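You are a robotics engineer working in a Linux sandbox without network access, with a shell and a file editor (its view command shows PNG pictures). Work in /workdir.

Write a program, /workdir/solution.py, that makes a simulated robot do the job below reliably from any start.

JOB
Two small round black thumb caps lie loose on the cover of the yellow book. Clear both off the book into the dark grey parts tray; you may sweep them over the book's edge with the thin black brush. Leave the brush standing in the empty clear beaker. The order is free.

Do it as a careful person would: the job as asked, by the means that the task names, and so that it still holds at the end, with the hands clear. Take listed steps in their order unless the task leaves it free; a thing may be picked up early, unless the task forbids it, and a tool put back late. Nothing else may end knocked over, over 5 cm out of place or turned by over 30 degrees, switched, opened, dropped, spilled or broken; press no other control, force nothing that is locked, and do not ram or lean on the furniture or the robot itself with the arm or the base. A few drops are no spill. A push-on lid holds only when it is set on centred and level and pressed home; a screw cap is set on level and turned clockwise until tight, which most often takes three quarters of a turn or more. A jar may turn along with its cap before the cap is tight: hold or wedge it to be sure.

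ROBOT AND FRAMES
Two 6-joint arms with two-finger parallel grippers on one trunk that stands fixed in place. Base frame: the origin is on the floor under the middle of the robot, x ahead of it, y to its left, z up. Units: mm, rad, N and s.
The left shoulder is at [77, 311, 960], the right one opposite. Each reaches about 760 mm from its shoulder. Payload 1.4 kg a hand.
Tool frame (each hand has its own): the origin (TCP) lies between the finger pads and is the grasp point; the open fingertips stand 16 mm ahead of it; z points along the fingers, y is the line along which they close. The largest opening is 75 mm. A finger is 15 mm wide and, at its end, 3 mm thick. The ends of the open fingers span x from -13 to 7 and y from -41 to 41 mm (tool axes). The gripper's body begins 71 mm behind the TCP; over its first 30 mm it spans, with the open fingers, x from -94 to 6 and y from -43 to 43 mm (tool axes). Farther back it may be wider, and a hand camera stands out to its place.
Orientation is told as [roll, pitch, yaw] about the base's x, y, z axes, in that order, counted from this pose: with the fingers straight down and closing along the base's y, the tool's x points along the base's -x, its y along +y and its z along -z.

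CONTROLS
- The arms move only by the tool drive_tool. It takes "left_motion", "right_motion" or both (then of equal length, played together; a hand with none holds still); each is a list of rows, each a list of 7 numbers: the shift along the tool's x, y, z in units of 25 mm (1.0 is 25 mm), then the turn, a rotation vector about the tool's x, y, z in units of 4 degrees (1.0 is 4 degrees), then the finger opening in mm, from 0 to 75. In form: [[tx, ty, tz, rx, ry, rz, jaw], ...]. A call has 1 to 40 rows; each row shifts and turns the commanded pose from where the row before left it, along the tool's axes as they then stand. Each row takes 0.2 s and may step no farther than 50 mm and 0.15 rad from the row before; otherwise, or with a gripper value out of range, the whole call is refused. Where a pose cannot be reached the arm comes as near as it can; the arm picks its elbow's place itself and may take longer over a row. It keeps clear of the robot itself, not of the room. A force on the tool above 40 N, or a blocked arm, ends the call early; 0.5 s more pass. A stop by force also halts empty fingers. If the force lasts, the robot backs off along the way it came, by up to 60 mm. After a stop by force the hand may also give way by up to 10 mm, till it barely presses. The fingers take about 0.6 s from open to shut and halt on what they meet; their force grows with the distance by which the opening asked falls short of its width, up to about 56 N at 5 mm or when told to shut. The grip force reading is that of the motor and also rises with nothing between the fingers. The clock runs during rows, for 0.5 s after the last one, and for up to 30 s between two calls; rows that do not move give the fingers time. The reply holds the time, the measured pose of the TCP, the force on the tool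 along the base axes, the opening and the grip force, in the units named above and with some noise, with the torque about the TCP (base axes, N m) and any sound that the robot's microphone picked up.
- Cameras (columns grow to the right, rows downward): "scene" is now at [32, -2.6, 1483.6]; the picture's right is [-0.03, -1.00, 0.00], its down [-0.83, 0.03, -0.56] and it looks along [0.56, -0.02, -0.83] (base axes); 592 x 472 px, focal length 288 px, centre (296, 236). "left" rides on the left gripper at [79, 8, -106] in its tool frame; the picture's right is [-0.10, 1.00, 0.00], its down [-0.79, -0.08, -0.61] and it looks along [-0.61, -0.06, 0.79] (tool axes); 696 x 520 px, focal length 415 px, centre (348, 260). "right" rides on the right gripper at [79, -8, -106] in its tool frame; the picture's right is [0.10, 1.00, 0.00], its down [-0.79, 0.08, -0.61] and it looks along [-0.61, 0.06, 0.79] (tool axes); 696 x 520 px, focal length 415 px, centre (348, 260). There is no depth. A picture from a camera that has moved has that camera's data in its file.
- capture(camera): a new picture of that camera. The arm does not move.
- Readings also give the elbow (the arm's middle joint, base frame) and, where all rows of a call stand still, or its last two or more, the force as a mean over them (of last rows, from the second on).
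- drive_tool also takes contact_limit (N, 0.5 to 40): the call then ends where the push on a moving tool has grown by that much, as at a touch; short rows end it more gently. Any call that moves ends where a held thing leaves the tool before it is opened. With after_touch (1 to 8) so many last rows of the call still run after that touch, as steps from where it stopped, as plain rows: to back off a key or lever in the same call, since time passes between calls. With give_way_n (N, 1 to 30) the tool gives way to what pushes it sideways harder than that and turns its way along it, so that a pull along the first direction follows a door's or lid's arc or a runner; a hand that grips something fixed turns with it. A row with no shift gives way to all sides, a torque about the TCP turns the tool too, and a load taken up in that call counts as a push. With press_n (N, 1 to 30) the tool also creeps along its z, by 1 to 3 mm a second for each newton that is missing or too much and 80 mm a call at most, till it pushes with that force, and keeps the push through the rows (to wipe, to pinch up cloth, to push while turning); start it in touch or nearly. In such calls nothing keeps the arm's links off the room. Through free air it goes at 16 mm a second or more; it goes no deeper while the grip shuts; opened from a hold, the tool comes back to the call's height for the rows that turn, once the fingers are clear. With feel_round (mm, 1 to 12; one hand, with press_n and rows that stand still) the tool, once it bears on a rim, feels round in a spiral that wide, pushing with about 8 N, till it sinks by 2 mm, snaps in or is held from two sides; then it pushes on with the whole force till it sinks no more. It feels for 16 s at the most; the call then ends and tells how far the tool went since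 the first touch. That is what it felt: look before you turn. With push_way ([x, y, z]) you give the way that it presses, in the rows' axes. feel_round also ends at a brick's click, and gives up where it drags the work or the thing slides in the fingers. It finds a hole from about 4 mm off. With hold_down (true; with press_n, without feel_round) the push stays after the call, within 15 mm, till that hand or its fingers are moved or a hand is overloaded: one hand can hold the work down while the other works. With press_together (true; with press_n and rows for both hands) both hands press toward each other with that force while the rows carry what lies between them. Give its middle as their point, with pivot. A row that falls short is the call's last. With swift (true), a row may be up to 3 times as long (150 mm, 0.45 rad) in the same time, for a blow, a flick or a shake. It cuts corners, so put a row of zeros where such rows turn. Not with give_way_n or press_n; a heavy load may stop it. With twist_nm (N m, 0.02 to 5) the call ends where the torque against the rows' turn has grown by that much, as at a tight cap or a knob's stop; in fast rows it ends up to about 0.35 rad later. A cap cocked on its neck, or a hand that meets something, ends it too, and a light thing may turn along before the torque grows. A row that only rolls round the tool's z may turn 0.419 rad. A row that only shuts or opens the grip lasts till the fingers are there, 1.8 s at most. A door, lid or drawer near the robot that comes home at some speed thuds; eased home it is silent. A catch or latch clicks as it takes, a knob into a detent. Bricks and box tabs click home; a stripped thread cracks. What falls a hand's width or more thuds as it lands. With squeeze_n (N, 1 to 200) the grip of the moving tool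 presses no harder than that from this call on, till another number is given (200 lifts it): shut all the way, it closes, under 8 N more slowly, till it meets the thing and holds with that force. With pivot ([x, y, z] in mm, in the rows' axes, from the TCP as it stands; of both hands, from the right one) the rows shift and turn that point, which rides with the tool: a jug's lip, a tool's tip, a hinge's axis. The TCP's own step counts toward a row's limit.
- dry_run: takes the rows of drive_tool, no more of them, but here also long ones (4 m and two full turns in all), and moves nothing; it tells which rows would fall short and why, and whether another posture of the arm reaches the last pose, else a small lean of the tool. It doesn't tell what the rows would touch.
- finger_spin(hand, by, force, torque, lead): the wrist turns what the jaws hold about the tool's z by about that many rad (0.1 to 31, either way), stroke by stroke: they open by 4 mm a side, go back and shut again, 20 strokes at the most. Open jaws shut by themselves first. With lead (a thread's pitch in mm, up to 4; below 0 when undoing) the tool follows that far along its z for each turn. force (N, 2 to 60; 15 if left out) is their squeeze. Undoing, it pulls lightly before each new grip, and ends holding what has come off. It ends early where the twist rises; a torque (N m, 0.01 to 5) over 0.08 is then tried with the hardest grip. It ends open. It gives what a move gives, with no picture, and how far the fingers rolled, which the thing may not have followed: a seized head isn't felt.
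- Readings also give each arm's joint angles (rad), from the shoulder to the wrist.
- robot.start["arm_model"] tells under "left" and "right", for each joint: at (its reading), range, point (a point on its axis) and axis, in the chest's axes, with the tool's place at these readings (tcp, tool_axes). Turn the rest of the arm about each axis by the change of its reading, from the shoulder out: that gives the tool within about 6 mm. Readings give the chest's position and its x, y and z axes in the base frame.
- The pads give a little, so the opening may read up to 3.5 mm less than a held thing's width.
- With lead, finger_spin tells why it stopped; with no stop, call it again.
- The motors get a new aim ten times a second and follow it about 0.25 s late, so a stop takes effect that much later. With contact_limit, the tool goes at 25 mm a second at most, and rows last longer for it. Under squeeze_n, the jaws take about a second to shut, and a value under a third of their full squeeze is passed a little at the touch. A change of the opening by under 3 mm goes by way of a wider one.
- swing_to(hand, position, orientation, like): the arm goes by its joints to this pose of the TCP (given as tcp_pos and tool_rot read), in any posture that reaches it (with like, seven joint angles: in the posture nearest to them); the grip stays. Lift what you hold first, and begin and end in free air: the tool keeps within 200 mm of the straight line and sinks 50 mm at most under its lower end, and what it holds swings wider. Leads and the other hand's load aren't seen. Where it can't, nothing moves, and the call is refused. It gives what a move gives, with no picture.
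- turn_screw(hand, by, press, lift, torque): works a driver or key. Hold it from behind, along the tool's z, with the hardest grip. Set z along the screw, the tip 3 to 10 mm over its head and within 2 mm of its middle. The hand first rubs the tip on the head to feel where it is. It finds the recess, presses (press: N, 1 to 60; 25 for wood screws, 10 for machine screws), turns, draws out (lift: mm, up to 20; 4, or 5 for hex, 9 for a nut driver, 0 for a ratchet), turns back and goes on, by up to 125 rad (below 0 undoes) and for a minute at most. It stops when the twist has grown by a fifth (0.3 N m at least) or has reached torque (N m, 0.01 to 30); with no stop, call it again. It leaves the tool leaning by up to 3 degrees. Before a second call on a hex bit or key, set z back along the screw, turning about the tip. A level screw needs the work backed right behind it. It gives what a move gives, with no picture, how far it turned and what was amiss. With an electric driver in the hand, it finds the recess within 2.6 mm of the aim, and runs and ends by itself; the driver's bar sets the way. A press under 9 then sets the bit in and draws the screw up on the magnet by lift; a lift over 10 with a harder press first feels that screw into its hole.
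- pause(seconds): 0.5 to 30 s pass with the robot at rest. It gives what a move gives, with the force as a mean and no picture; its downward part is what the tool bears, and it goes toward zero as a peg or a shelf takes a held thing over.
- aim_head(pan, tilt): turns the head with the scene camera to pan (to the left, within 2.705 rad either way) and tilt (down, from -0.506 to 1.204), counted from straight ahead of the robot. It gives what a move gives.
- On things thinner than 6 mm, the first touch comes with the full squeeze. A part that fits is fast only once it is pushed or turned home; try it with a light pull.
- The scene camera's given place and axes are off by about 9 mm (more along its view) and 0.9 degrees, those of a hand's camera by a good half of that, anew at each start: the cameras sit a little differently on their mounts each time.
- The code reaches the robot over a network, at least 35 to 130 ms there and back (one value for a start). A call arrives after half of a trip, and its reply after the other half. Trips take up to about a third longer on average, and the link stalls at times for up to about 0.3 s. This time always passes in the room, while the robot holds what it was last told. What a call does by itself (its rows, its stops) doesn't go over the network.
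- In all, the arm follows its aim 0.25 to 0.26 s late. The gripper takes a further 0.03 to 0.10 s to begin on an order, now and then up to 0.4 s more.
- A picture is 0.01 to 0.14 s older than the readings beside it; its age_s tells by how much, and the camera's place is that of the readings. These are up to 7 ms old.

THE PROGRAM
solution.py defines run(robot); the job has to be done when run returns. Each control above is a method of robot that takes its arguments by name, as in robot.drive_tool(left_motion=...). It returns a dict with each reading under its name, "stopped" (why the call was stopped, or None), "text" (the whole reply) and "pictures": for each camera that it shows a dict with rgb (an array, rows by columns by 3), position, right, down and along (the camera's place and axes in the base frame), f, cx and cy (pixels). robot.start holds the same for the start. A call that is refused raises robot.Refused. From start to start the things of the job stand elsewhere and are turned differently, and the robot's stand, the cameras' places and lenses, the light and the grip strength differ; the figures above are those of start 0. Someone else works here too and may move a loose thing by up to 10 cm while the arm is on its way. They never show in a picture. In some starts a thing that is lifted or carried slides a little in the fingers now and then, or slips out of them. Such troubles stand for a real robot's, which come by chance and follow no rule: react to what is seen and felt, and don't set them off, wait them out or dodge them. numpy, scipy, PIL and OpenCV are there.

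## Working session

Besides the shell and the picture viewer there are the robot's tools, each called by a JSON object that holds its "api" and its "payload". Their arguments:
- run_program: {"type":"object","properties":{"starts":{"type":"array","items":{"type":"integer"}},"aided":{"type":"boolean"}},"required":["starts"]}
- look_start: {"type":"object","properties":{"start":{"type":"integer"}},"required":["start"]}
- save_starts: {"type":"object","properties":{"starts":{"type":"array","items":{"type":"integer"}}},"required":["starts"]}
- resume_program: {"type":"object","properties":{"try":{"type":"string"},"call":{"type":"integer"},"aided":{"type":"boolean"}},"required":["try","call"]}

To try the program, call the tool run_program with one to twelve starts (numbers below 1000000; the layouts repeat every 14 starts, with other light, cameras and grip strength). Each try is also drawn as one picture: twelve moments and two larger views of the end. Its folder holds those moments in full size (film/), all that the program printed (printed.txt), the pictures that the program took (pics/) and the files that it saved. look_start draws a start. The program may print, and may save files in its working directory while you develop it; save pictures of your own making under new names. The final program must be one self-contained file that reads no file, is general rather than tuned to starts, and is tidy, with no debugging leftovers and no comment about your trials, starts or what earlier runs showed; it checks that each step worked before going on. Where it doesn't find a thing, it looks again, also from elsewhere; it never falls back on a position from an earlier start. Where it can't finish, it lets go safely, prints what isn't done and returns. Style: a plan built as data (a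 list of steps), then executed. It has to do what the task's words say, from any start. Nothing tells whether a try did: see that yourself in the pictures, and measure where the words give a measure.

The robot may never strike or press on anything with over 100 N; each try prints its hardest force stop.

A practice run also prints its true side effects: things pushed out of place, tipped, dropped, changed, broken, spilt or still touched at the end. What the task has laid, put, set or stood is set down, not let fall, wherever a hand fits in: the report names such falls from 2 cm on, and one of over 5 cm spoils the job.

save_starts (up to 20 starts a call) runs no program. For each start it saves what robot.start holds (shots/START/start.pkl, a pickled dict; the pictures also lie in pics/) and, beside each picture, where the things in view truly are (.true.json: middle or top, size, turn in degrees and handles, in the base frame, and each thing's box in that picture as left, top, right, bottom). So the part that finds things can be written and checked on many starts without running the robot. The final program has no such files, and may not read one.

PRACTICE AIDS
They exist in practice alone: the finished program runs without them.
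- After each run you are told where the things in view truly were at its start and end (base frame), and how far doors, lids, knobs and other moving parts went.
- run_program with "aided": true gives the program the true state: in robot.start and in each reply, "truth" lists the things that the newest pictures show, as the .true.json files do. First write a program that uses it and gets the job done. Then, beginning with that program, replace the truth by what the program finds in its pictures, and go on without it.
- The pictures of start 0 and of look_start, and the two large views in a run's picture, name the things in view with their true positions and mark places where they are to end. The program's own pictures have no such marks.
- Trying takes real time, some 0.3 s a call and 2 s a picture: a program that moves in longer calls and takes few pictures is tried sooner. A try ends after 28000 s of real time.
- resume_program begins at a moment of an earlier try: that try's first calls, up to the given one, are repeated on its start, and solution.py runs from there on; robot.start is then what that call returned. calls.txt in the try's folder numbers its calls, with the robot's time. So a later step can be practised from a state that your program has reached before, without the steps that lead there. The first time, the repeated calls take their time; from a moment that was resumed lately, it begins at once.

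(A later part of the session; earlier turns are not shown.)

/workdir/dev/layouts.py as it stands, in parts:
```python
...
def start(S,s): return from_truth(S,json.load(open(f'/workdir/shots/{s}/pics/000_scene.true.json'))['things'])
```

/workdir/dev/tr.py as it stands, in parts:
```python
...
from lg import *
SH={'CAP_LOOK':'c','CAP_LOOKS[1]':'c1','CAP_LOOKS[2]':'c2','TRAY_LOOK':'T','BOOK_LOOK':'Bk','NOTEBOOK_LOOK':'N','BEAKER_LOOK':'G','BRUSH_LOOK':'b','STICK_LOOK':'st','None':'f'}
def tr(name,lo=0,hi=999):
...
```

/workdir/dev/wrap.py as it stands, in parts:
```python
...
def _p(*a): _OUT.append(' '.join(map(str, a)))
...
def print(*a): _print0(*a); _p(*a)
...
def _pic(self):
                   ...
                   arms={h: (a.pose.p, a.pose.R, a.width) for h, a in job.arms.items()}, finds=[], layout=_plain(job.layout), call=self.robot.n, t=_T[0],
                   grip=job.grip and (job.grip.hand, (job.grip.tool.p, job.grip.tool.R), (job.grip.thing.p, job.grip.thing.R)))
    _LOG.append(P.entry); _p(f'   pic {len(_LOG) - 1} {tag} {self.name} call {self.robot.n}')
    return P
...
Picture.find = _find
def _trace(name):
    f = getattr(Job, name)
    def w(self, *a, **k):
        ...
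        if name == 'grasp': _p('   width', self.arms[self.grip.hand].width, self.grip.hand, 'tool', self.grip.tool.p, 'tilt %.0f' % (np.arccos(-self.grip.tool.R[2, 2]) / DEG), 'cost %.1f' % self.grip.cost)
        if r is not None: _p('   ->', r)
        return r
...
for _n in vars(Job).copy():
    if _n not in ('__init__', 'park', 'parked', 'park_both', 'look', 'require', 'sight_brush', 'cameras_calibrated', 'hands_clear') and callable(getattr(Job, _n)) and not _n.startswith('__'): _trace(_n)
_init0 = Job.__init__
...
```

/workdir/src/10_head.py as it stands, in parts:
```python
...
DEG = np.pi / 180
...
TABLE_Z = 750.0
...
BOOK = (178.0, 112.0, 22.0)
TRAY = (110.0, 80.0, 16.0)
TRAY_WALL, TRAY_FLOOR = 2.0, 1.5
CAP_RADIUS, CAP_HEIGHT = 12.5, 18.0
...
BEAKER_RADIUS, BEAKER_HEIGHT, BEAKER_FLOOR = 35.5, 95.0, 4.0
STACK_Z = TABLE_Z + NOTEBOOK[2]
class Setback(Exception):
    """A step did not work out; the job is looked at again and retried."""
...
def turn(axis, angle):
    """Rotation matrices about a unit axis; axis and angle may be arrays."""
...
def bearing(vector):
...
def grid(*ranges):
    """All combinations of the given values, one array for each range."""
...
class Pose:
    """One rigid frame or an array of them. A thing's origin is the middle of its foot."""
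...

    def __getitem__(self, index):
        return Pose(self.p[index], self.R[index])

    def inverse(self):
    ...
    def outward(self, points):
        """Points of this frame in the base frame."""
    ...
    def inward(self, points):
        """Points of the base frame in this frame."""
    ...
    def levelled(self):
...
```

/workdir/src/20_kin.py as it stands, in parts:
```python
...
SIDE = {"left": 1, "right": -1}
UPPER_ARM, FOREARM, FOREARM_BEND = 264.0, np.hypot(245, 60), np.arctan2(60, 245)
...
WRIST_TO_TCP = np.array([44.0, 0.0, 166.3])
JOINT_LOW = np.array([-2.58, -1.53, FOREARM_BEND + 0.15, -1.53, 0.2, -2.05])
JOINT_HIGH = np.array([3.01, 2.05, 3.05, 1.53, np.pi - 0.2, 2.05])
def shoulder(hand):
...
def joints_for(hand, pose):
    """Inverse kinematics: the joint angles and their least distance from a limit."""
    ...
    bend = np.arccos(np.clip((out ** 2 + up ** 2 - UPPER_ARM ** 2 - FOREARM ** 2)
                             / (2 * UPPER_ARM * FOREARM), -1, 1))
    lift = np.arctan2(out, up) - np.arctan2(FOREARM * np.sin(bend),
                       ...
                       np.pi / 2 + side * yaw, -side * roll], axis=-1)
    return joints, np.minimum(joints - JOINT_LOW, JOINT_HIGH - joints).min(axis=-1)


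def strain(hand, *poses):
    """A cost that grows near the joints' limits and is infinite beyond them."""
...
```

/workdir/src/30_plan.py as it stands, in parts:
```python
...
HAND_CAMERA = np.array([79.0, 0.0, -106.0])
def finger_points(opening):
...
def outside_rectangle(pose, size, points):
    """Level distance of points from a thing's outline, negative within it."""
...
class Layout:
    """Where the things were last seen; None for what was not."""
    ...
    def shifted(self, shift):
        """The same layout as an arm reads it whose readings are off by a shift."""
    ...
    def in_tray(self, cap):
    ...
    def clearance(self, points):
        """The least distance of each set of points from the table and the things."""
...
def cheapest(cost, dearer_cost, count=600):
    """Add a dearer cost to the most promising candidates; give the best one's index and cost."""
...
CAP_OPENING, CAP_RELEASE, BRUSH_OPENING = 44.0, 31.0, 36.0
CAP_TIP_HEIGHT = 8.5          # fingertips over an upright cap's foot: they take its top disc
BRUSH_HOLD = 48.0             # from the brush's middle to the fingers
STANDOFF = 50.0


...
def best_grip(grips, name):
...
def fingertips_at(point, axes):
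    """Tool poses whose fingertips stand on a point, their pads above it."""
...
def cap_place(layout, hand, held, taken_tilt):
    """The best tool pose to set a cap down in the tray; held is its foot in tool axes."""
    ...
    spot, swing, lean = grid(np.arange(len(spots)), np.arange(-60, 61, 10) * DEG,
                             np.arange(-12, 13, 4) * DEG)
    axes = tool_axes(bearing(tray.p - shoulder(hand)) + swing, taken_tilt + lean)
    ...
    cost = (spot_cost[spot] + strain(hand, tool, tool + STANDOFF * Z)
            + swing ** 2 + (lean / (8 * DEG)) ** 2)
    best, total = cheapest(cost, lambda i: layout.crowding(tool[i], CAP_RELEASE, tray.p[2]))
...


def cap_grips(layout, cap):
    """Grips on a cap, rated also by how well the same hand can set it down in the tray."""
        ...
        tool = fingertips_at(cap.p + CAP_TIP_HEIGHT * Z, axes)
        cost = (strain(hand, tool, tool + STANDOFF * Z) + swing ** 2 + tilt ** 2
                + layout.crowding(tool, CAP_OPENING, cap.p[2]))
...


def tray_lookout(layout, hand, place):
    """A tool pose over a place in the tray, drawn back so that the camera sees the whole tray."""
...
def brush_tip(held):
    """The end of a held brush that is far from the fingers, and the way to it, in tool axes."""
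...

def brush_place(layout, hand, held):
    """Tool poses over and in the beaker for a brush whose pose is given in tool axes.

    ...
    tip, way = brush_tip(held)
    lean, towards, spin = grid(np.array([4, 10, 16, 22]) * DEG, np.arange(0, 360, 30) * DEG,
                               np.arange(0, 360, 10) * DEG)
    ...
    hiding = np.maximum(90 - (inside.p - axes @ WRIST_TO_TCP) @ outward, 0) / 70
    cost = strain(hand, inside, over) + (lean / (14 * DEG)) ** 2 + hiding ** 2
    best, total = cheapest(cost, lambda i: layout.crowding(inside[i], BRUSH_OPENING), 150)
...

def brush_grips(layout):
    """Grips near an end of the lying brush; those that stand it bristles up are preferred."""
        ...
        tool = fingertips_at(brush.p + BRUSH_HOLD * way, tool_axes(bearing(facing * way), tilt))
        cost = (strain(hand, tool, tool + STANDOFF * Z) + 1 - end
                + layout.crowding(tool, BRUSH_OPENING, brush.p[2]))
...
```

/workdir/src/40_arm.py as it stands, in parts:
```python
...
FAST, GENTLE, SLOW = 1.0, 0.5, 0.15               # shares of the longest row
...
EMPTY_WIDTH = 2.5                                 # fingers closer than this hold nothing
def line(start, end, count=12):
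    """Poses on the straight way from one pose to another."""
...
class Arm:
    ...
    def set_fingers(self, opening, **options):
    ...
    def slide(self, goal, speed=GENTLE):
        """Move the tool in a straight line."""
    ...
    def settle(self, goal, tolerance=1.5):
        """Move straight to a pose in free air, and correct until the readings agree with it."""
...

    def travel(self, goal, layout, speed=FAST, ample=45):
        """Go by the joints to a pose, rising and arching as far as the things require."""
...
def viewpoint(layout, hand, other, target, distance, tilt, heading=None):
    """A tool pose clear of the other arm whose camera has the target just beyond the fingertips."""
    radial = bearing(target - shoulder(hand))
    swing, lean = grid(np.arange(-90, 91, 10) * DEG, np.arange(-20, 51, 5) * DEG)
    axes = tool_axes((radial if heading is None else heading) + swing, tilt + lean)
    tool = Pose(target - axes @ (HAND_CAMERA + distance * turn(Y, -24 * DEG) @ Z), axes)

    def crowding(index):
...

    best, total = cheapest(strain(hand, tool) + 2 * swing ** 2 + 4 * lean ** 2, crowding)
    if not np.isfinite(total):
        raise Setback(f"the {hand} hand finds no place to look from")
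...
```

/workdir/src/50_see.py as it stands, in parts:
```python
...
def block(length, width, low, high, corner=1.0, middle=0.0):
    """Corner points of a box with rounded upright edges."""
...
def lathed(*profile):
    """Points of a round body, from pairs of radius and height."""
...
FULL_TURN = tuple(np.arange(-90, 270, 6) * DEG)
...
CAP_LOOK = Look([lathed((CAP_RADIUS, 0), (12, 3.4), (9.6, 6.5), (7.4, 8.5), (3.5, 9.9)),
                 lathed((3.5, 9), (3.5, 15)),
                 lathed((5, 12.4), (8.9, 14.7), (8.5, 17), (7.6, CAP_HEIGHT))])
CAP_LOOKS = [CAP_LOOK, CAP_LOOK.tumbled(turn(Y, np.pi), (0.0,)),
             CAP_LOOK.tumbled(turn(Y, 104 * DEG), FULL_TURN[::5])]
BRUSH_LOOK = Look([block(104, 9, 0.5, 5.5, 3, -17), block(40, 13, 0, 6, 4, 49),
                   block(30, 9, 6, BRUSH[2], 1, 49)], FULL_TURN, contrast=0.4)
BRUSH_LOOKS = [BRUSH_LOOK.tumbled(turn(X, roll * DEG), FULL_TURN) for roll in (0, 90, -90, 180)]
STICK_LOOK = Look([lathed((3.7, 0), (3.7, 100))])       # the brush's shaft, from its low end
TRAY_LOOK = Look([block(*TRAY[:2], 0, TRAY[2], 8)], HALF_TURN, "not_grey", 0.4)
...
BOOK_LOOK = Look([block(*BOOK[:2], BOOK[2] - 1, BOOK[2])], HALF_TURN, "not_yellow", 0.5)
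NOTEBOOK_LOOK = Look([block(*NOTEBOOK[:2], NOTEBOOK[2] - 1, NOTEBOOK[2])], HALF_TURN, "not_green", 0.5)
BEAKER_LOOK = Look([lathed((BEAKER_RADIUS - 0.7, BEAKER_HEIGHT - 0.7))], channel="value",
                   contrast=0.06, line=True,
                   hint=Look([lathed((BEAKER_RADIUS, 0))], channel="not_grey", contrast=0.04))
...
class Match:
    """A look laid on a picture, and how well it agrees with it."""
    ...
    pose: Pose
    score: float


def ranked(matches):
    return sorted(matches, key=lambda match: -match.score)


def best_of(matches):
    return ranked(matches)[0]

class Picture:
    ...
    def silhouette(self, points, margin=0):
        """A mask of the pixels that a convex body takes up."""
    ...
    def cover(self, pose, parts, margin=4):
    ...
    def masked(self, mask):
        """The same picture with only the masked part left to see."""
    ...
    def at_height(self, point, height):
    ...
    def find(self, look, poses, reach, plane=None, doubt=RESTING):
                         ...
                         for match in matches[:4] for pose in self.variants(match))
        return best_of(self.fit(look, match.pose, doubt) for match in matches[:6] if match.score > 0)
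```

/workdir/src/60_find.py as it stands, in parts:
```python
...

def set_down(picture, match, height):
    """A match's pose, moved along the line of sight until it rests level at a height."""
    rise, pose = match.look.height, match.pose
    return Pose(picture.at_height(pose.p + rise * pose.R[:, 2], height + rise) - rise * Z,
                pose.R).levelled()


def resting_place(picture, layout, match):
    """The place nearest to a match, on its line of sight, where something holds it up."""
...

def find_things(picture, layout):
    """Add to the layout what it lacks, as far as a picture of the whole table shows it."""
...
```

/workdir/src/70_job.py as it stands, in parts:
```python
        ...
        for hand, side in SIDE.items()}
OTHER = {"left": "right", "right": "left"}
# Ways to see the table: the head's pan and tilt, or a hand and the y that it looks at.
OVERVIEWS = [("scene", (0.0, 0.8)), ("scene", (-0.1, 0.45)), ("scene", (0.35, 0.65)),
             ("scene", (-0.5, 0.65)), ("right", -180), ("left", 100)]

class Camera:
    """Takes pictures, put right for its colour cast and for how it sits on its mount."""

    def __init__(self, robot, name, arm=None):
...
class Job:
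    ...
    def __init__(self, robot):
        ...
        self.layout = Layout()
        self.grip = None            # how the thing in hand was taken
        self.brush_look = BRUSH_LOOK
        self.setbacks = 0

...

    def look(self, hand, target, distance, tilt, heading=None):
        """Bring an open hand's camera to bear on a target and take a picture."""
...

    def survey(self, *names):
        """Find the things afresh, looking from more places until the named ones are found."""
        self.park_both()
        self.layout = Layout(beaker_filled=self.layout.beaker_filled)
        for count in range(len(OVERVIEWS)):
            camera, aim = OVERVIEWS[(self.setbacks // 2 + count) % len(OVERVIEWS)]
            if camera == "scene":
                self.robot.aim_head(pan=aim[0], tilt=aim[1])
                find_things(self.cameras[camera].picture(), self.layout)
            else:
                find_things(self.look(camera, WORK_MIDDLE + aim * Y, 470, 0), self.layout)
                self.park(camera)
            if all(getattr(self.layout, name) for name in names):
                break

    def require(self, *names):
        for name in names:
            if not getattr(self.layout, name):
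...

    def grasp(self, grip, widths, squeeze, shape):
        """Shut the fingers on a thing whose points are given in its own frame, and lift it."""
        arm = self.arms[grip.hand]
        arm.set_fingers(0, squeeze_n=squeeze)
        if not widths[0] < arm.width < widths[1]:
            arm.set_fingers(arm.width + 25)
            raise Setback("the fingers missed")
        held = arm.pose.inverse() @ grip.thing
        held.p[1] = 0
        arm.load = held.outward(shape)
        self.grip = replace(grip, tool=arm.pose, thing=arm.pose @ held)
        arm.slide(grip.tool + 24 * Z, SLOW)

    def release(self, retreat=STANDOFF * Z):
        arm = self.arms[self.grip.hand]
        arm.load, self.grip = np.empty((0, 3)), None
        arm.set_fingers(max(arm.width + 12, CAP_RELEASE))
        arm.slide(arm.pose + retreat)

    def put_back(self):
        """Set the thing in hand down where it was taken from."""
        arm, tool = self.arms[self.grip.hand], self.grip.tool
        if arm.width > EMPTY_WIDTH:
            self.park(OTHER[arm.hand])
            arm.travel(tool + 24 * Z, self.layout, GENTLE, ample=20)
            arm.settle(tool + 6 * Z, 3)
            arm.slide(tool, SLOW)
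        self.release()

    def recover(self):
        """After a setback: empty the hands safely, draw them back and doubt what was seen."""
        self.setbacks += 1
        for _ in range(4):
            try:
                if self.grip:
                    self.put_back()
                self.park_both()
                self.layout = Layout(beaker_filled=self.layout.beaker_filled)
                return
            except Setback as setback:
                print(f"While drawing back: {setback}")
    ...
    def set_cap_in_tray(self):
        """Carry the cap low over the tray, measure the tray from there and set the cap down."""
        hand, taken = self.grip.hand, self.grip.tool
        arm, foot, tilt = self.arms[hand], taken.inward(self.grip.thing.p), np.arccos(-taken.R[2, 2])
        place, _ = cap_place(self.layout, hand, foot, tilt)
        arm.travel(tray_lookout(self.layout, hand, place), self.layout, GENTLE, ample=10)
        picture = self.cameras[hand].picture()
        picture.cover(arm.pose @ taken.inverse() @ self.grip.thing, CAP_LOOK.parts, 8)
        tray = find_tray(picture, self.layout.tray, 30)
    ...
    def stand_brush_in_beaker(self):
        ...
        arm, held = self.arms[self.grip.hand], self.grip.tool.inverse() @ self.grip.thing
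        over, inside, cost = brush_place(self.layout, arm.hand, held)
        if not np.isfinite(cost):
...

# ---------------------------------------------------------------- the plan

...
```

```bash
cd /workdir && python3 - <<'E'
def edit(p,*pairs):
    s=open(p).read()
    for old,new in pairs:
        assert s.count(old)==1,(p,old,s.count(old)); s=s.replace(old,new)
    open(p,'w').write(s)
edit('src/10_head.py',('''    def __getitem__(self, index):''','''    def __sub__(self, shift):
        return Pose(self.p - shift, self.R)

    def __getitem__(self, index):'''))
edit('src/20_kin.py',
('JOINT_LOW = np.array([-2.58, -1.53, FOREARM_BEND + 0.15,','JOINT_LOW = np.array([-2.58, -1.53, 0,'),
('''                             / (2 * UPPER_ARM * FOREARM), -1, 1))''','''                             / (2 * UPPER_ARM * FOREARM), -1, 0.99))'''),
('''    return joints, np.minimum(joints - JOINT_LOW, JOINT_HIGH - joints).min(axis=-1)
''','''    spare_reach = (UPPER_ARM + FOREARM - np.hypot(out, up)) / 80
    spare_angle = np.minimum(joints - JOINT_LOW, JOINT_HIGH - joints).min(axis=-1)
    return joints, np.minimum(spare_angle, spare_reach)
'''))
edit('src/30_plan.py',
('CAP_TIP_HEIGHT = 8.5 ','CAP_TIP_HEIGHT = 9.0 '),
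('np.arange(-12, 13, 4) * DEG)','np.arange(-12, 21, 4) * DEG)'),
('(lean / (8 * DEG)) ** 2','(lean / (14 * DEG)) ** 2'),
('swing ** 2 + tilt ** 2','swing ** 2 + 2 * tilt ** 2'),
('np.array([4, 10, 16, 22]) * DEG','np.array([3, 8, 13, 18]) * DEG'),
('''def brush_place(''','''def swivelled(held, angle):
    """A held thing's pose after it has turned about the line along which the fingers close."""
    pad = Pose(12 * Z)
    return pad @ Pose(np.zeros(3), turn(Y, angle)) @ pad.inverse() @ held


def brush_place('''))
edit('src/40_arm.py',
('''    def travel(self,''','''    def touch_down(self, goal, depth):
        """Lower the tool past a pose in small steps until something holds it up."""
        for step in range(0, depth, 5):
            self.slide(goal - step * Z, SLOW)
            if self.pose.p[2] - (goal.p[2] - step) > 6:
                return
        raise Setback(f"the {self.hand} hand feels nothing under it")

    def rise(self, height):
        """Lift the fingers and their load straight up to a height, as far as the arm reaches."""
        lowest = self.pose.outward(np.vstack([finger_points(0), self.load]))[:, 2].min()
        way = line(self.pose, self.pose + (height - lowest) * Z)
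        reached = np.cumprod(joints_for(self.hand, way)[1] > -0.05).sum()
        if lowest < height - 5 and reached > 1:
            self.slide(way[reached - 1])

    def travel(self,'''),
('''    swing, lean = grid(np.arange(-90, 91, 10) * DEG, np.arange(-20, 51, 5) * DEG)
''','''    swing, lean, share = grid(np.arange(-120, 121, 10) * DEG, np.arange(-20, 51, 5) * DEG,
                              [0.75, 0.88, 1, 1.15, 1.3])
'''),
('''    tool = Pose(target - axes @ (HAND_CAMERA + distance * turn(Y, -24 * DEG) @ Z), axes)
''','''    sight = distance * share[:, None] * (axes @ turn(Y, -24 * DEG) @ Z)
    tool = Pose(target - sight - axes @ HAND_CAMERA, axes)
'''),
('''    best, total = cheapest(strain(hand, tool) + 2 * swing ** 2 + 4 * lean ** 2, crowding)
''','''    cost = strain(hand, tool) + 2 * swing ** 2 + 4 * lean ** 2 + 12 * (share - 1) ** 2
    best, total = cheapest(cost, crowding, 1500)
'''))
edit('src/50_see.py',
('''    score: float


def ranked''','''    score: float

    @property
    def upright(self):
        """Its pose, set level about the middle of its outline."""
        return self.pose.levelled() + self.look.height * (self.pose.R[:, 2] - Z)


def ranked'''),
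('''        return best_of(self.fit(look, match.pose, doubt) for match in matches[:6] if match.score > 0)
''','''        return best_of(self.fit(look, match.pose, doubt) if match.score > 0 else match
                       for match in matches[:6])
'''))

p='src/60_find.py'; s=open(p).read()
a=s.index('def set_down('); b=s.index('def resting_place(')
s=s[:a]+'''def set_down(picture, match, height):
    """A match's pose, moved along the line of sight until it rests level at a height."""
    rise, pose = match.look.height, match.upright
    return Pose(picture.at_height(pose.p + rise * Z, height + rise) - rise * Z, pose.R)


'''+s[b:]
s=s[:s.index('def find_things(')]+'''def find_things(picture, layout, earlier):
    """Add to the layout what it lacks, as far as a picture of the whole table shows it.

    A fainter match will do for a thing that is still where the earlier layout has it.
    """
    def find(name, look, least_score, height, middle=WORK_MIDDLE, extent=WORK_EXTENT):
        if not getattr(layout, name):
            match = find_anywhere(picture, look, np.r_[middle[:2], height], extent)
            pose, before = set_down(picture, match, height), getattr(earlier, name)
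            unmoved = before and np.linalg.norm(pose.p - before.p) < 40
            if match.score > least_score * (0.65 if unmoved else 1):
                setattr(layout, name, pose)

    find("beaker", BEAKER_LOOK, 0.42, TABLE_Z)
    find("brush", BRUSH_LOOK, 0.66, TABLE_Z)
    find("book", BOOK_LOOK, 0.55, STACK_Z)
    if layout.book:
        find("tray", TRAY_LOOK, 0.6, STACK_Z, layout.book.p, (210, 210))
        for pose, look in ((layout.book, BOOK_LOOK), (layout.tray, TRAY_LOOK)):
            if pose:
                picture.cover(pose, look.parts, 1)
        find("notebook", NOTEBOOK_LOOK, 0.12, TABLE_Z, layout.book.p, (70, 70))
    if layout.brush:
        layout.brush = resting_place(picture, layout, Match(BRUSH_LOOK, layout.brush, 1))


def find_caps(picture, find, least_score):
    """One cap after another, however it lies; find gives the best match for a look."""
    for _ in range(5):
        match = find(CAP_LOOK)
        if match.score < 0.75:
            tumbled = best_of(map(find, CAP_LOOKS[1:]))
            match = best_of([match, replace(tumbled, score=0.85 * tumbled.score)])
        if match.score < least_score:
            return
        picture.cover(match.pose, match.look.parts, round(1 + 2 / picture.pixel_size(match.pose.p)))
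        yield match


def find_caps_in_tray(picture, tray):
    """The caps that stand out against the part of the tray's floor that is in view."""
    for height in (TRAY_FLOOR, TRAY[2]):
        inner = block(TRAY[0] - 8, TRAY[1] - 8, height, height, 6)
        picture = picture.masked(picture.silhouette(tray.outward(inner)))

    def find(look):
        return best_of(picture.search(look, tray @ Pose(TRAY_FLOOR * Z, turn(Z, yaw)), 44,
                                      (tray.R[:, 0], 0.66 * tray.R[:, 1])) for yaw in look.yaws)

    return [match.upright for match in islice(find_caps(picture, find, 0.24), 2)]


def find_loose_caps(picture, layout, widely):
    """The caps on the book, or also those on the table around it."""
    book = layout.book
    areas = [(book.p + BOOK[2] * Z, (110, 110))] + widely * [(book.p - 7 * Z, (230, 280))]

    def find(look):
        return best_of(find_anywhere(picture, look, *area) for area in areas)

    for match in find_caps(picture, find, 0.55):
        place = resting_place(picture, layout, match)
        likely = outside_rectangle(book, BOOK, place.p) < 10 or match.score > 0.66
        if likely and abs(place.p[2] - match.pose.p[2]) < 22 and not layout.in_tray(place):
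            yield place


def find_lying_brush(picture, brush):
    """The best match for the brush near its known pose, either way round and on any side."""
    yaws = np.add.outer([0, 180], [-6, -3, 0, 3, 6]).ravel() * DEG
    best = Match(BRUSH_LOOK, brush, 0)
    for look in BRUSH_LOOKS:
        best = best_of([best, find_near(picture, look, brush, 50, yaws)])
        if best.score > 0.8:
            break
    return best


def find_held_brush(picture, look, tool, held):
    """The best match for the brush in a hand, in which it may have swivelled."""
    poses = [tool @ swivelled(held, angle * DEG) for angle in range(-40, 41, 4)]
    return picture.find(look, poses, 70, doubt=np.r_[[20] * 3, [5 * DEG] * 3])


def find_standing_brush(picture, beaker):
    """The best match for the brush's shaft, leaning from the beaker's floor to its rim."""
    poses = []
    for towards, lean in product(FULL_TURN[::2], np.arange(2, 35, 4) * DEG):
        axes = turn(Z, towards) @ turn(Y, lean)
        out = BEAKER_RADIUS - 5 - (BEAKER_HEIGHT - BEAKER_FLOOR) * np.tan(lean)
        poses.append(beaker @ Pose(turn(Z, towards) @ [out, 0, BEAKER_FLOOR], axes))
    return picture.find(STICK_LOOK, poses, 5)


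def triangulate(views, guess):
    """The point nearest to the lines of sight; where they leave it open, it keeps to a guess."""
    weights = [np.diag([0.05, 0.05, 0.5])] + [picture.across(point) for picture, point in views]
    points = [guess] + [point for _, point in views]
    return np.linalg.solve(sum(weights), sum(map(np.matmul, weights, points)))


'''
open(p,'w').write(s)

p='src/70_job.py'; s=open(p).read()
def between(a,b,new):
    global s
    i=s.index(a); j=s.index(b,i); s=s[:i]+new+s[j:]
between('OVERVIEWS = [','\n\nclass Camera','''OVERVIEWS = [("scene", (-0.1, 0.45)), ("scene", (0.3, 0.55)), ("scene", (-0.45, 0.55)),
             ("scene", (0.0, 0.85)), ("right", -180), ("left", 100)]
''')
s=s.replace('''        self.grip = None            # how''','''        self.surveyed = False       # whether the layout can be trusted
        self.grip = None            # how''')
between('    def survey(','    def require(','''    def survey(self, *names):
        """Find the things afresh, looking from more places until the named ones are found."""
        self.park_both()
        layout = Layout(beaker_filled=self.layout.beaker_filled)
        for count in range(len(OVERVIEWS)):
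            camera, aim = OVERVIEWS[(self.setbacks % 4 + count) % len(OVERVIEWS)]
            if camera == "scene":
                self.robot.aim_head(pan=aim[0], tilt=aim[1])
            else:
                self.aim_hand(camera, WORK_MIDDLE + aim * Y, 470, 0)
            find_things(self.cameras[camera].picture(), layout, self.layout)
            self.park_both()
            if all(getattr(layout, name) for name in names):
                break
        self.layout, self.surveyed = layout, True

''')
between('    def look(','    def survey(','''    def aim_hand(self, hand, target, distance, tilt, heading=None):
        """Bring an open hand's camera to bear on a target."""
        arm, other = self.arms[hand], self.arms[OTHER[hand]]
        arm.travel(viewpoint(self.layout, hand, other, target, distance, tilt, heading), self.layout)
        if arm.opening < 75:
            arm.set_fingers(75)

''')
between('    def grasp(','# ---------------------------------------------------------------- the plan','''    def grasp(self, grip, widths, squeeze, shape):
        """Shut the fingers on a thing whose points are given in its own frame, and lift it."""
        arm = self.arms[grip.hand]
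        arm.set_fingers(0, squeeze_n=squeeze)
        if not widths[0] < arm.width < widths[1]:
            arm.set_fingers(arm.width + 25)
            raise Setback("the fingers missed")
        held = arm.pose.inverse() @ grip.thing
        held.p[1] = 0
        arm.load = np.vstack([swivelled(held, angle * DEG).outward(shape) for angle in (-25, 0, 25)])
        self.grip = replace(grip, tool=arm.pose, thing=arm.pose @ held)
        arm.slide(arm.pose + LIFT * Z, SLOW)

    def release(self, retreat=STANDOFF * Z):
        arm = self.arms[self.grip.hand]
        arm.load, self.grip = np.empty((0, 3)), None
        arm.set_fingers(max(arm.width + 12, CAP_RELEASE))
        arm.slide(arm.pose + retreat)

    def put_back(self):
        """Set the thing in hand down where it was taken from."""
        arm, tool = self.arms[self.grip.hand], self.grip.tool
        if arm.width > EMPTY_WIDTH:
            self.park(OTHER[arm.hand])
            if self.layout.clearance(arm.pose.outward(arm.load)) < 0:
                arm.rise(CLEAR_HEIGHT)
            arm.travel(tool + LIFT * Z, self.layout, GENTLE, ample=20)
            arm.settle(tool + 6 * Z, 3)
            arm.slide(tool, SLOW)
        self.release()

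    def put_down(self):
        """Set the thing in hand down on whatever is under it."""
        arm = self.arms[self.grip.hand]
        try:
            if arm.width > EMPTY_WIDTH:
                arm.touch_down(arm.pose, 300)
        finally:
            self.release()

    def recover(self):
        """After a setback: empty the hands safely, draw them back and doubt what was seen."""
        self.setbacks, self.surveyed = self.setbacks + 1, False
        for empty_hand in [self.put_back] * 3 + [self.put_down] * 2:
            try:
                if self.grip:
                    empty_hand()
                for arm in self.arms.values():
                    arm.rise(CLEAR_HEIGHT)
                return self.park_both()
            except Setback as setback:
                print(f"While drawing back: {setback}")

    # ---- the caps

    def caps_in_tray(self):
        """Look for both caps, from more places if need be; tell whether they are in the tray."""
        if not self.surveyed:
            self.survey("book", "tray", "beaker")
        self.require("book", "tray")
        layout, caps = self.layout, []
        first = "left" if self.parked("right") else "right"
        for hand, distance in ((first, 320), (OTHER[first], 320), (OTHER[first], 450), (first, 450)):
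            self.park(OTHER[hand])
            self.aim_hand(hand, (layout.book.p + layout.tray.p) / 2, distance, 0)
            picture = self.cameras[hand].picture()
            tray = find_tray(picture, layout.tray, distance / 6)
            if tray.score < 0.45:
                raise Setback("the tray is not where it was")
            picture.camera = layout.tray @ tray.pose.inverse() @ picture.camera
            seen = find_caps_in_tray(picture, layout.tray)
            seen += islice(find_loose_caps(picture, layout, distance > 400), 2 - len(seen))
            caps = max(caps, seen, key=len)
            if len(caps) == 2:
                break
        layout.caps = caps
        return sum(map(layout.in_tray, caps)) == 2

    def take_cap(self):
        """Close in on a loose cap, measuring it anew on the way down, and lift it."""
        loose = [cap for cap in self.layout.caps if not self.layout.in_tray(cap)]
        if not loose:
            raise Setback("a thumb cap is not in sight")
        grip = best_grip((grip for cap in loose for grip in cap_grips(self.layout, cap)), "cap")
        arm, camera, cap = self.arms[grip.hand], self.cameras[grip.hand], grip.thing
        self.park(OTHER[grip.hand])
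        arm.opening = CAP_OPENING
        arm.travel(grip.tool + STANDOFF * Z, self.layout)
        self.layout.caps = [other for other in self.layout.caps if other is not cap]

        picture = camera.picture()
        nearby = 1 + sum(np.linalg.norm(other.p - cap.p) < 80 for other in self.layout.caps)
        matches = find_caps(picture, lambda look: find_near(picture, look, cap, 45, look.yaws), 0.52)
        seen = min(islice(matches, nearby), key=lambda match: np.linalg.norm(match.pose.p - cap.p),
                   default=None)
        if not seen or np.linalg.norm(seen.pose.p - cap.p) > 42:
            raise Setback("the cap is not where it was")
        self.layout = self.layout.shifted(seen.upright.p - cap.p)
        tips = (CAP_TIP_HEIGHT if seen.look is CAP_LOOK else 5) * Z
        tool = fingertips_at(seen.upright.p + tips, grip.tool.R)
        for height in (22, 0, 0):
            arm.settle(tool + height * Z, 3 if height else 1.5)
            seen = find_near(camera.picture(), seen.look, seen.pose, 8)
            if seen.score < 0.33:
                raise Setback("the cap is not where it was")
            tool = fingertips_at(seen.upright.p + tips, tool.R)
            if np.linalg.norm(arm.pose.inward(tool.p) * [1, 0.6, 1]) < 2.7:
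                break
        self.grasp(replace(grip, thing=seen.upright), (12, 29), 25, lathed((CAP_RADIUS, 0)))

    def set_cap_in_tray(self):
        """Carry the cap low over the tray, measure the tray from there and set the cap down."""
        hand, taken = self.grip.hand, self.grip.tool
        arm, foot, tilt = self.arms[hand], taken.inward(self.grip.thing.p), np.arccos(-taken.R[2, 2])
        place, _ = cap_place(self.layout, hand, foot, tilt)
        arm.travel(tray_lookout(self.layout, hand, place), self.layout, GENTLE, ample=10)
        picture = self.cameras[hand].picture()
        picture.cover(arm.pose @ taken.inverse() @ self.grip.thing, CAP_LOOK.parts, 16)
        tray = find_tray(picture, self.layout.tray, 45)
        if tray.score < 0.4:
            raise Setback("the tray is not where it was")
        self.layout = replace(self.layout.shifted(tray.upright.p - self.layout.tray.p),
                              tray=tray.upright)
        place, cost = cap_place(self.layout, hand, foot, tilt)
        if not np.isfinite(cost):
            raise Setback("no place in the tray can be reached")
        arm.slide(place + STANDOFF * Z)
        arm.settle(place + 10 * Z, 2.5)
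        arm.slide(place, SLOW)
        self.release()

    # ---- the brush

    def brush_in_beaker(self):
        """Tell whether two cameras see the brush standing in the beaker."""
        self.survey("beaker")
        self.require("beaker")
        layout, witnesses = self.layout, 0
        for camera in ("scene", "right", "left"):
            if camera in SIDE:
                self.park(OTHER[camera])
                self.aim_hand(camera, layout.beaker.p + 50 * Z, 350, 0)
            picture = self.cameras[camera].picture()
            rim = find_near(picture, BEAKER_LOOK, layout.beaker, 50)
            witnesses += rim.score > 0.2 and find_standing_brush(picture, rim.pose).score > 0.45
            if witnesses == 2 or layout.brush and not (witnesses or layout.beaker_filled):
                break
        layout.beaker_filled = witnesses > 0
        return witnesses == 2

    def take_brush(self):
        """Find the brush's ends, pinch it near one of them off the table, and lift it."""
        if not (self.layout.brush and self.layout.tray):
            self.survey("beaker", "brush", "tray")
        self.require("beaker", "brush")
        brush = self.layout.brush
        hand = "left" if brush.p[1] > 100 else "right"
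        across = brush.R[:, 1] * np.sign(brush.R[:, 1] @ (brush.p - shoulder(hand)))
        self.park(OTHER[hand])
        self.aim_hand(hand, brush.p, 290, 0, bearing(across))
        seen = find_lying_brush(self.cameras[hand].picture(), brush)
        if seen.score < 0.62:
            raise Setback("the brush is not where it was")
        self.brush_look = seen.look
        self.layout.brush = Pose(brush.p, seen.upright.R)
        grip = best_grip(brush_grips(self.layout), "brush")
        arm = self.arms[grip.hand]
        self.park(OTHER[grip.hand])
        arm.opening = BRUSH_OPENING
        arm.travel(grip.tool + BRUSH_STANDOFF * Z, self.layout)

        picture = self.cameras[grip.hand].picture()
        seen = find_near(picture, seen.look, grip.thing + (seen.pose.p - brush.p) / 2, 25,
                         np.arange(-6, 7, 3) * DEG)
        if seen.score < 0.22:
            raise Setback("the brush is not where it was")
        tool = set_down(picture, seen, brush.p[2]) @ grip.thing.inverse() @ grip.tool
        arm.slide(tool + 40 * Z)
        arm.settle(tool + 20 * Z, 3)
        arm.touch_down(tool, 35)
        felt = set_down(picture, seen, arm.pose.outward(finger_points(0))[:, 2].min())
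        self.layout = replace(self.layout.shifted(felt.p - brush.p), brush=None)
        self.grasp(replace(grip, thing=felt), (3.5, 19), 200, np.vstack(seen.look.parts))

    def sight_brush(self, arm, held):
        """By the head and the free hand: how far the brush is off the beaker, and has swivelled."""
        (tip, way), tool, beaker = brush_tip(held), arm.pose, self.layout.beaker
        marks, views = np.array([tip, tip - BEAKER_HEIGHT * way]), []
        for camera in ("scene", OTHER[arm.hand]):
            picture = self.cameras[camera].picture()
            brush = find_held_brush(picture, self.brush_look, tool, held)
            drift = picture.across(tool.p) @ ((brush.pose @ held.inverse()).p - tool.p)
            rim = find_near(picture, BEAKER_LOOK, beaker + drift, 50)
            if brush.score > 0.38 and rim.score > 0.34:
                drift = picture.across(beaker.p + BEAKER_HEIGHT * Z) @ (rim.upright.p - beaker.p)
                views.append([(picture, seen - drift)
                              for seen in brush.pose.outward(held.inward(marks))])
        if not views:
            return None
        low, high = tool.inward(np.array([*map(triangulate, zip(*views), tool.outward(marks))]))
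        return tool.R @ (low - tip), np.arctan2(np.cross(way, low - high)[1], way @ (low - high))

    def line_up_brush(self, arm):
        """Hold the brush upright over the beaker, by sight; give the tool's pose with it inside."""
        held, over = self.grip.tool.inverse() @ self.grip.thing, None
        for _ in range(6):
            if not over:
                over, inside, cost = brush_place(self.layout, arm.hand, held)
                if not np.isfinite(cost):
                    raise Setback("the beaker cannot be reached")
                arm.travel(over, self.layout, GENTLE)
                self.aim_hand(OTHER[arm.hand], self.layout.beaker.p, 450, 0, SIDE[arm.hand] * 60 * DEG)
            arm.settle(over, 3)
            sighting = self.sight_brush(arm, held)
            if not sighting:
                raise Setback("the brush is not seen over the beaker")
            miss, swivel = sighting
            if abs(swivel) > 9 * DEG:
                held, over = swivelled(held, swivel), None
                continue
            self.layout.beaker, over, inside = self.layout.beaker - miss, over - miss, inside - miss
            if np.linalg.norm(miss) < 8:
                return inside
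        raise Setback("the brush does not line up with the beaker")

    def stand_brush_in_beaker(self):
        """Lower the brush into the beaker, see that it is in there and let it go."""
        arm = self.arms[self.grip.hand]
        inside = self.line_up_brush(arm)
        self.layout.beaker_filled = True
        arm.settle(inside + 14 * Z, 3)
        sighting = self.sight_brush(arm, self.held)
        if sighting and np.linalg.norm(sighting[0][:2]) > BEAKER_RADIUS:
            raise Setback("the brush went down beside the beaker")
        arm.slide(inside, SLOW)
        self.release(60 * Z - 30 * inside.R[:, 2])


''')
s=s.replace('''OTHER = {''','''LIFT = 26.0                                     # how far a thing is raised from where it lay
CLEAR_HEIGHT = TABLE_Z + BEAKER_HEIGHT + 15     # over all things of the job
OTHER = {''')
# the held pose lives on the job, so that a swivel is remembered
s=s.replace('''        self.brush_look = BRUSH_LOOK
''','''        self.held = None            # its pose in tool axes
        self.brush_look = BRUSH_LOOK
''',1)
s=s.replace('''        self.grip = replace(grip, tool=arm.pose, thing=arm.pose @ held)
''','''        self.grip, self.held = replace(grip, tool=arm.pose), held
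''')
s=s.replace('''        hand, taken = self.grip.hand, self.grip.tool
        arm, foot, tilt = self.arms[hand], taken.inward(self.grip.thing.p), np.arccos(-taken.R[2, 2])
''','''        hand, foot, tilt = self.grip.hand, self.held.p, np.arccos(-self.grip.tool.R[2, 2])
        arm = self.arms[hand]
''')
s=s.replace("picture.cover(arm.pose @ taken.inverse() @ self.grip.thing,","picture.cover(arm.pose @ self.held,")
s=s.replace("def sight_brush(self, arm, held):","def sight_brush(self, arm):").replace("(tip, way), tool, beaker = brush_tip(held), arm.pose, self.layout.beaker\n","held, tool, beaker = self.held, arm.pose, self.layout.beaker\n        tip, way = brush_tip(held)\n")
s=s.replace("self.sight_brush(arm, held)","self.sight_brush(arm)").replace("self.sight_brush(arm, self.held)","self.sight_brush(arm)")
s=s.replace("held, over = self.grip.tool.inverse() @ self.grip.thing, None","over = None").replace("brush_place(self.layout, arm.hand, held)","brush_place(self.layout, arm.hand, self.held)").replace("held, over = swivelled(held, swivel), None","self.held, over = swivelled(self.held, swivel), None")
open(p,'w').write(s)
edit('src/30_plan.py',('STANDOFF = 50.0\n','STANDOFF, BRUSH_STANDOFF = 50.0, 65.0\n'),
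('''        cost = (strain(hand, tool, tool + STANDOFF * Z) + 1 - end''','''        cost = (strain(hand, tool, tool + BRUSH_STANDOFF * Z) + 1 - end'''))
s=open('dev/wrap.py').read()
s=s.replace("'look', 'require', 'sight_brush',","'aim_hand', 'require', 'line_up_brush',").replace("(job.grip.thing.p, job.grip.thing.R)))","((job.grip.tool @ job.held).p, (job.grip.tool @ job.held).R)))")
s=s.replace("def _trace(name):","""_fit0 = find_caps_in_tray
def find_caps_in_tray(P, tray):
    r = _fit0(P, tray)
    for c in r: _p(f'      IN 1.00 {c.p} 0 (0s)')
    return r
def _trace(name):""")
s=s.replace("if r is not None: _p('   ->', r)","if r is not None: _p('   ->', (r[0], round(r[1] / DEG)) if name == 'sight_brush' else r)")
open('dev/wrap.py','w').write(s)
s=open('dev/tr.py').read()
s=s.replace("'TRAY_LOOK':'T',","'TRAY_LOOK':'T','TRAY_LOOKS[1]':'T1',")
open('dev/tr.py','w').write(s)
E
./mkdev; cat > dev/t_plan.py <<'E'
from lg import *
import layouts,time
for s in range(14):
    L=layouts.start(S,s); t=time.time(); out=''
    for k in range(2):
        loose=[c for c in L.caps if not L.in_tray(c)]
        if not loose: break
        g=best_grip((g for c in loose for g in cap_grips(L,c)),'cap'); L.caps=[c for c in L.caps if c is not g.thing]
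        foot=g.tool.inward(g.thing.p); tl=np.arccos(-g.tool.R[2,2]); pl,c=cap_place(L,g.hand,foot,tl); L.caps.append(Pose(pl.outward(foot[None])[0]))
        out+=' | %s %.1f tilt %.0f>%.0f at %s'%(g.hand[0],g.cost,tl/DEG,np.arccos(-pl.R[2,2])/DEG,L.tray.inward(L.caps[-1].p)[:2].round())
    g=best_grip(brush_grips(L),'b'); held=g.tool.inverse()@g.thing
    print(s,out,'| brush',g.hand[0],'%.1f'%g.cost,'up' if held.p@held.R[:,0]<0 else 'DOWN','%.1fs'%(time.time()-t))
E
./py dev/t_plan.py
```

```text
0  | l 3.3 tilt 48>56 at [ 0. -8.] | l 3.3 tilt 48>48 at [-32.   0.] | brush r 3.0 DOWN 1.9s
1  | l 0.9 tilt 36>40 at [16. -8.] | l 0.6 tilt 32>32 at [-24.   0.] | brush r 0.6 up 1.9s
2  | l 3.2 tilt 48>56 at [ 0. -8.] | l 3.0 tilt 36>44 at [-32.   8.] | brush r 0.4 up 1.8s
3  | l 1.8 tilt 44>52 at [16. -8.] | l 1.0 tilt 40>40 at [-24.   0.] | brush r 2.9 DOWN 1.6s
4  | r 1.4 tilt 48>48 at [24.  0.] | l 1.1 tilt 40>44 at [-24.  -8.] | brush r 0.3 up 2.0s
5  | l 0.9 tilt 36>40 at [16. -8.] | l 0.6 tilt 32>32 at [-24.   0.] | brush r 3.8 up 1.8s
6  | l 0.9 tilt 36>40 at [16. -8.] | l 0.6 tilt 28>32 at [-24.   0.] | brush r 2.2 up 2.1s
7  | l 0.6 tilt 28>32 at [24. -8.] | l 0.3 tilt 20>24 at [-24.   0.] | brush r 4.4 DOWN 2.7s
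8  | l 0.6 tilt 28>32 at [24. -8.] | l 0.4 tilt 24>24 at [-24.  -8.] | brush r 2.0 DOWN 2.3s
9  | r 1.5 tilt 48>52 at [16.  8.] | l 0.7 tilt 32>36 at [-24.   0.] | brush r 0.7 up 2.9s
10  | l 0.7 tilt 32>36 at [16. -8.] | l 0.4 tilt 24>28 at [-24.   0.] | brush r 0.3 up 2.9s
11  | r 1.2 tilt 40>44 at [16.  0.] | l 1.1 tilt 40>44 at [-24.  -8.] | brush r 0.0 up 2.9s
12  | r 1.3 tilt 44>48 at [16.  8.] | l 1.1 tilt 40>44 at [-24.  -8.] | brush r 0.1 up 2.0s
13  | r 1.7 tilt 52>52 at [16.  8.] | l 0.8 tilt 36>36 at [-24.   0.] | brush r 0.3 up 1.5s
```

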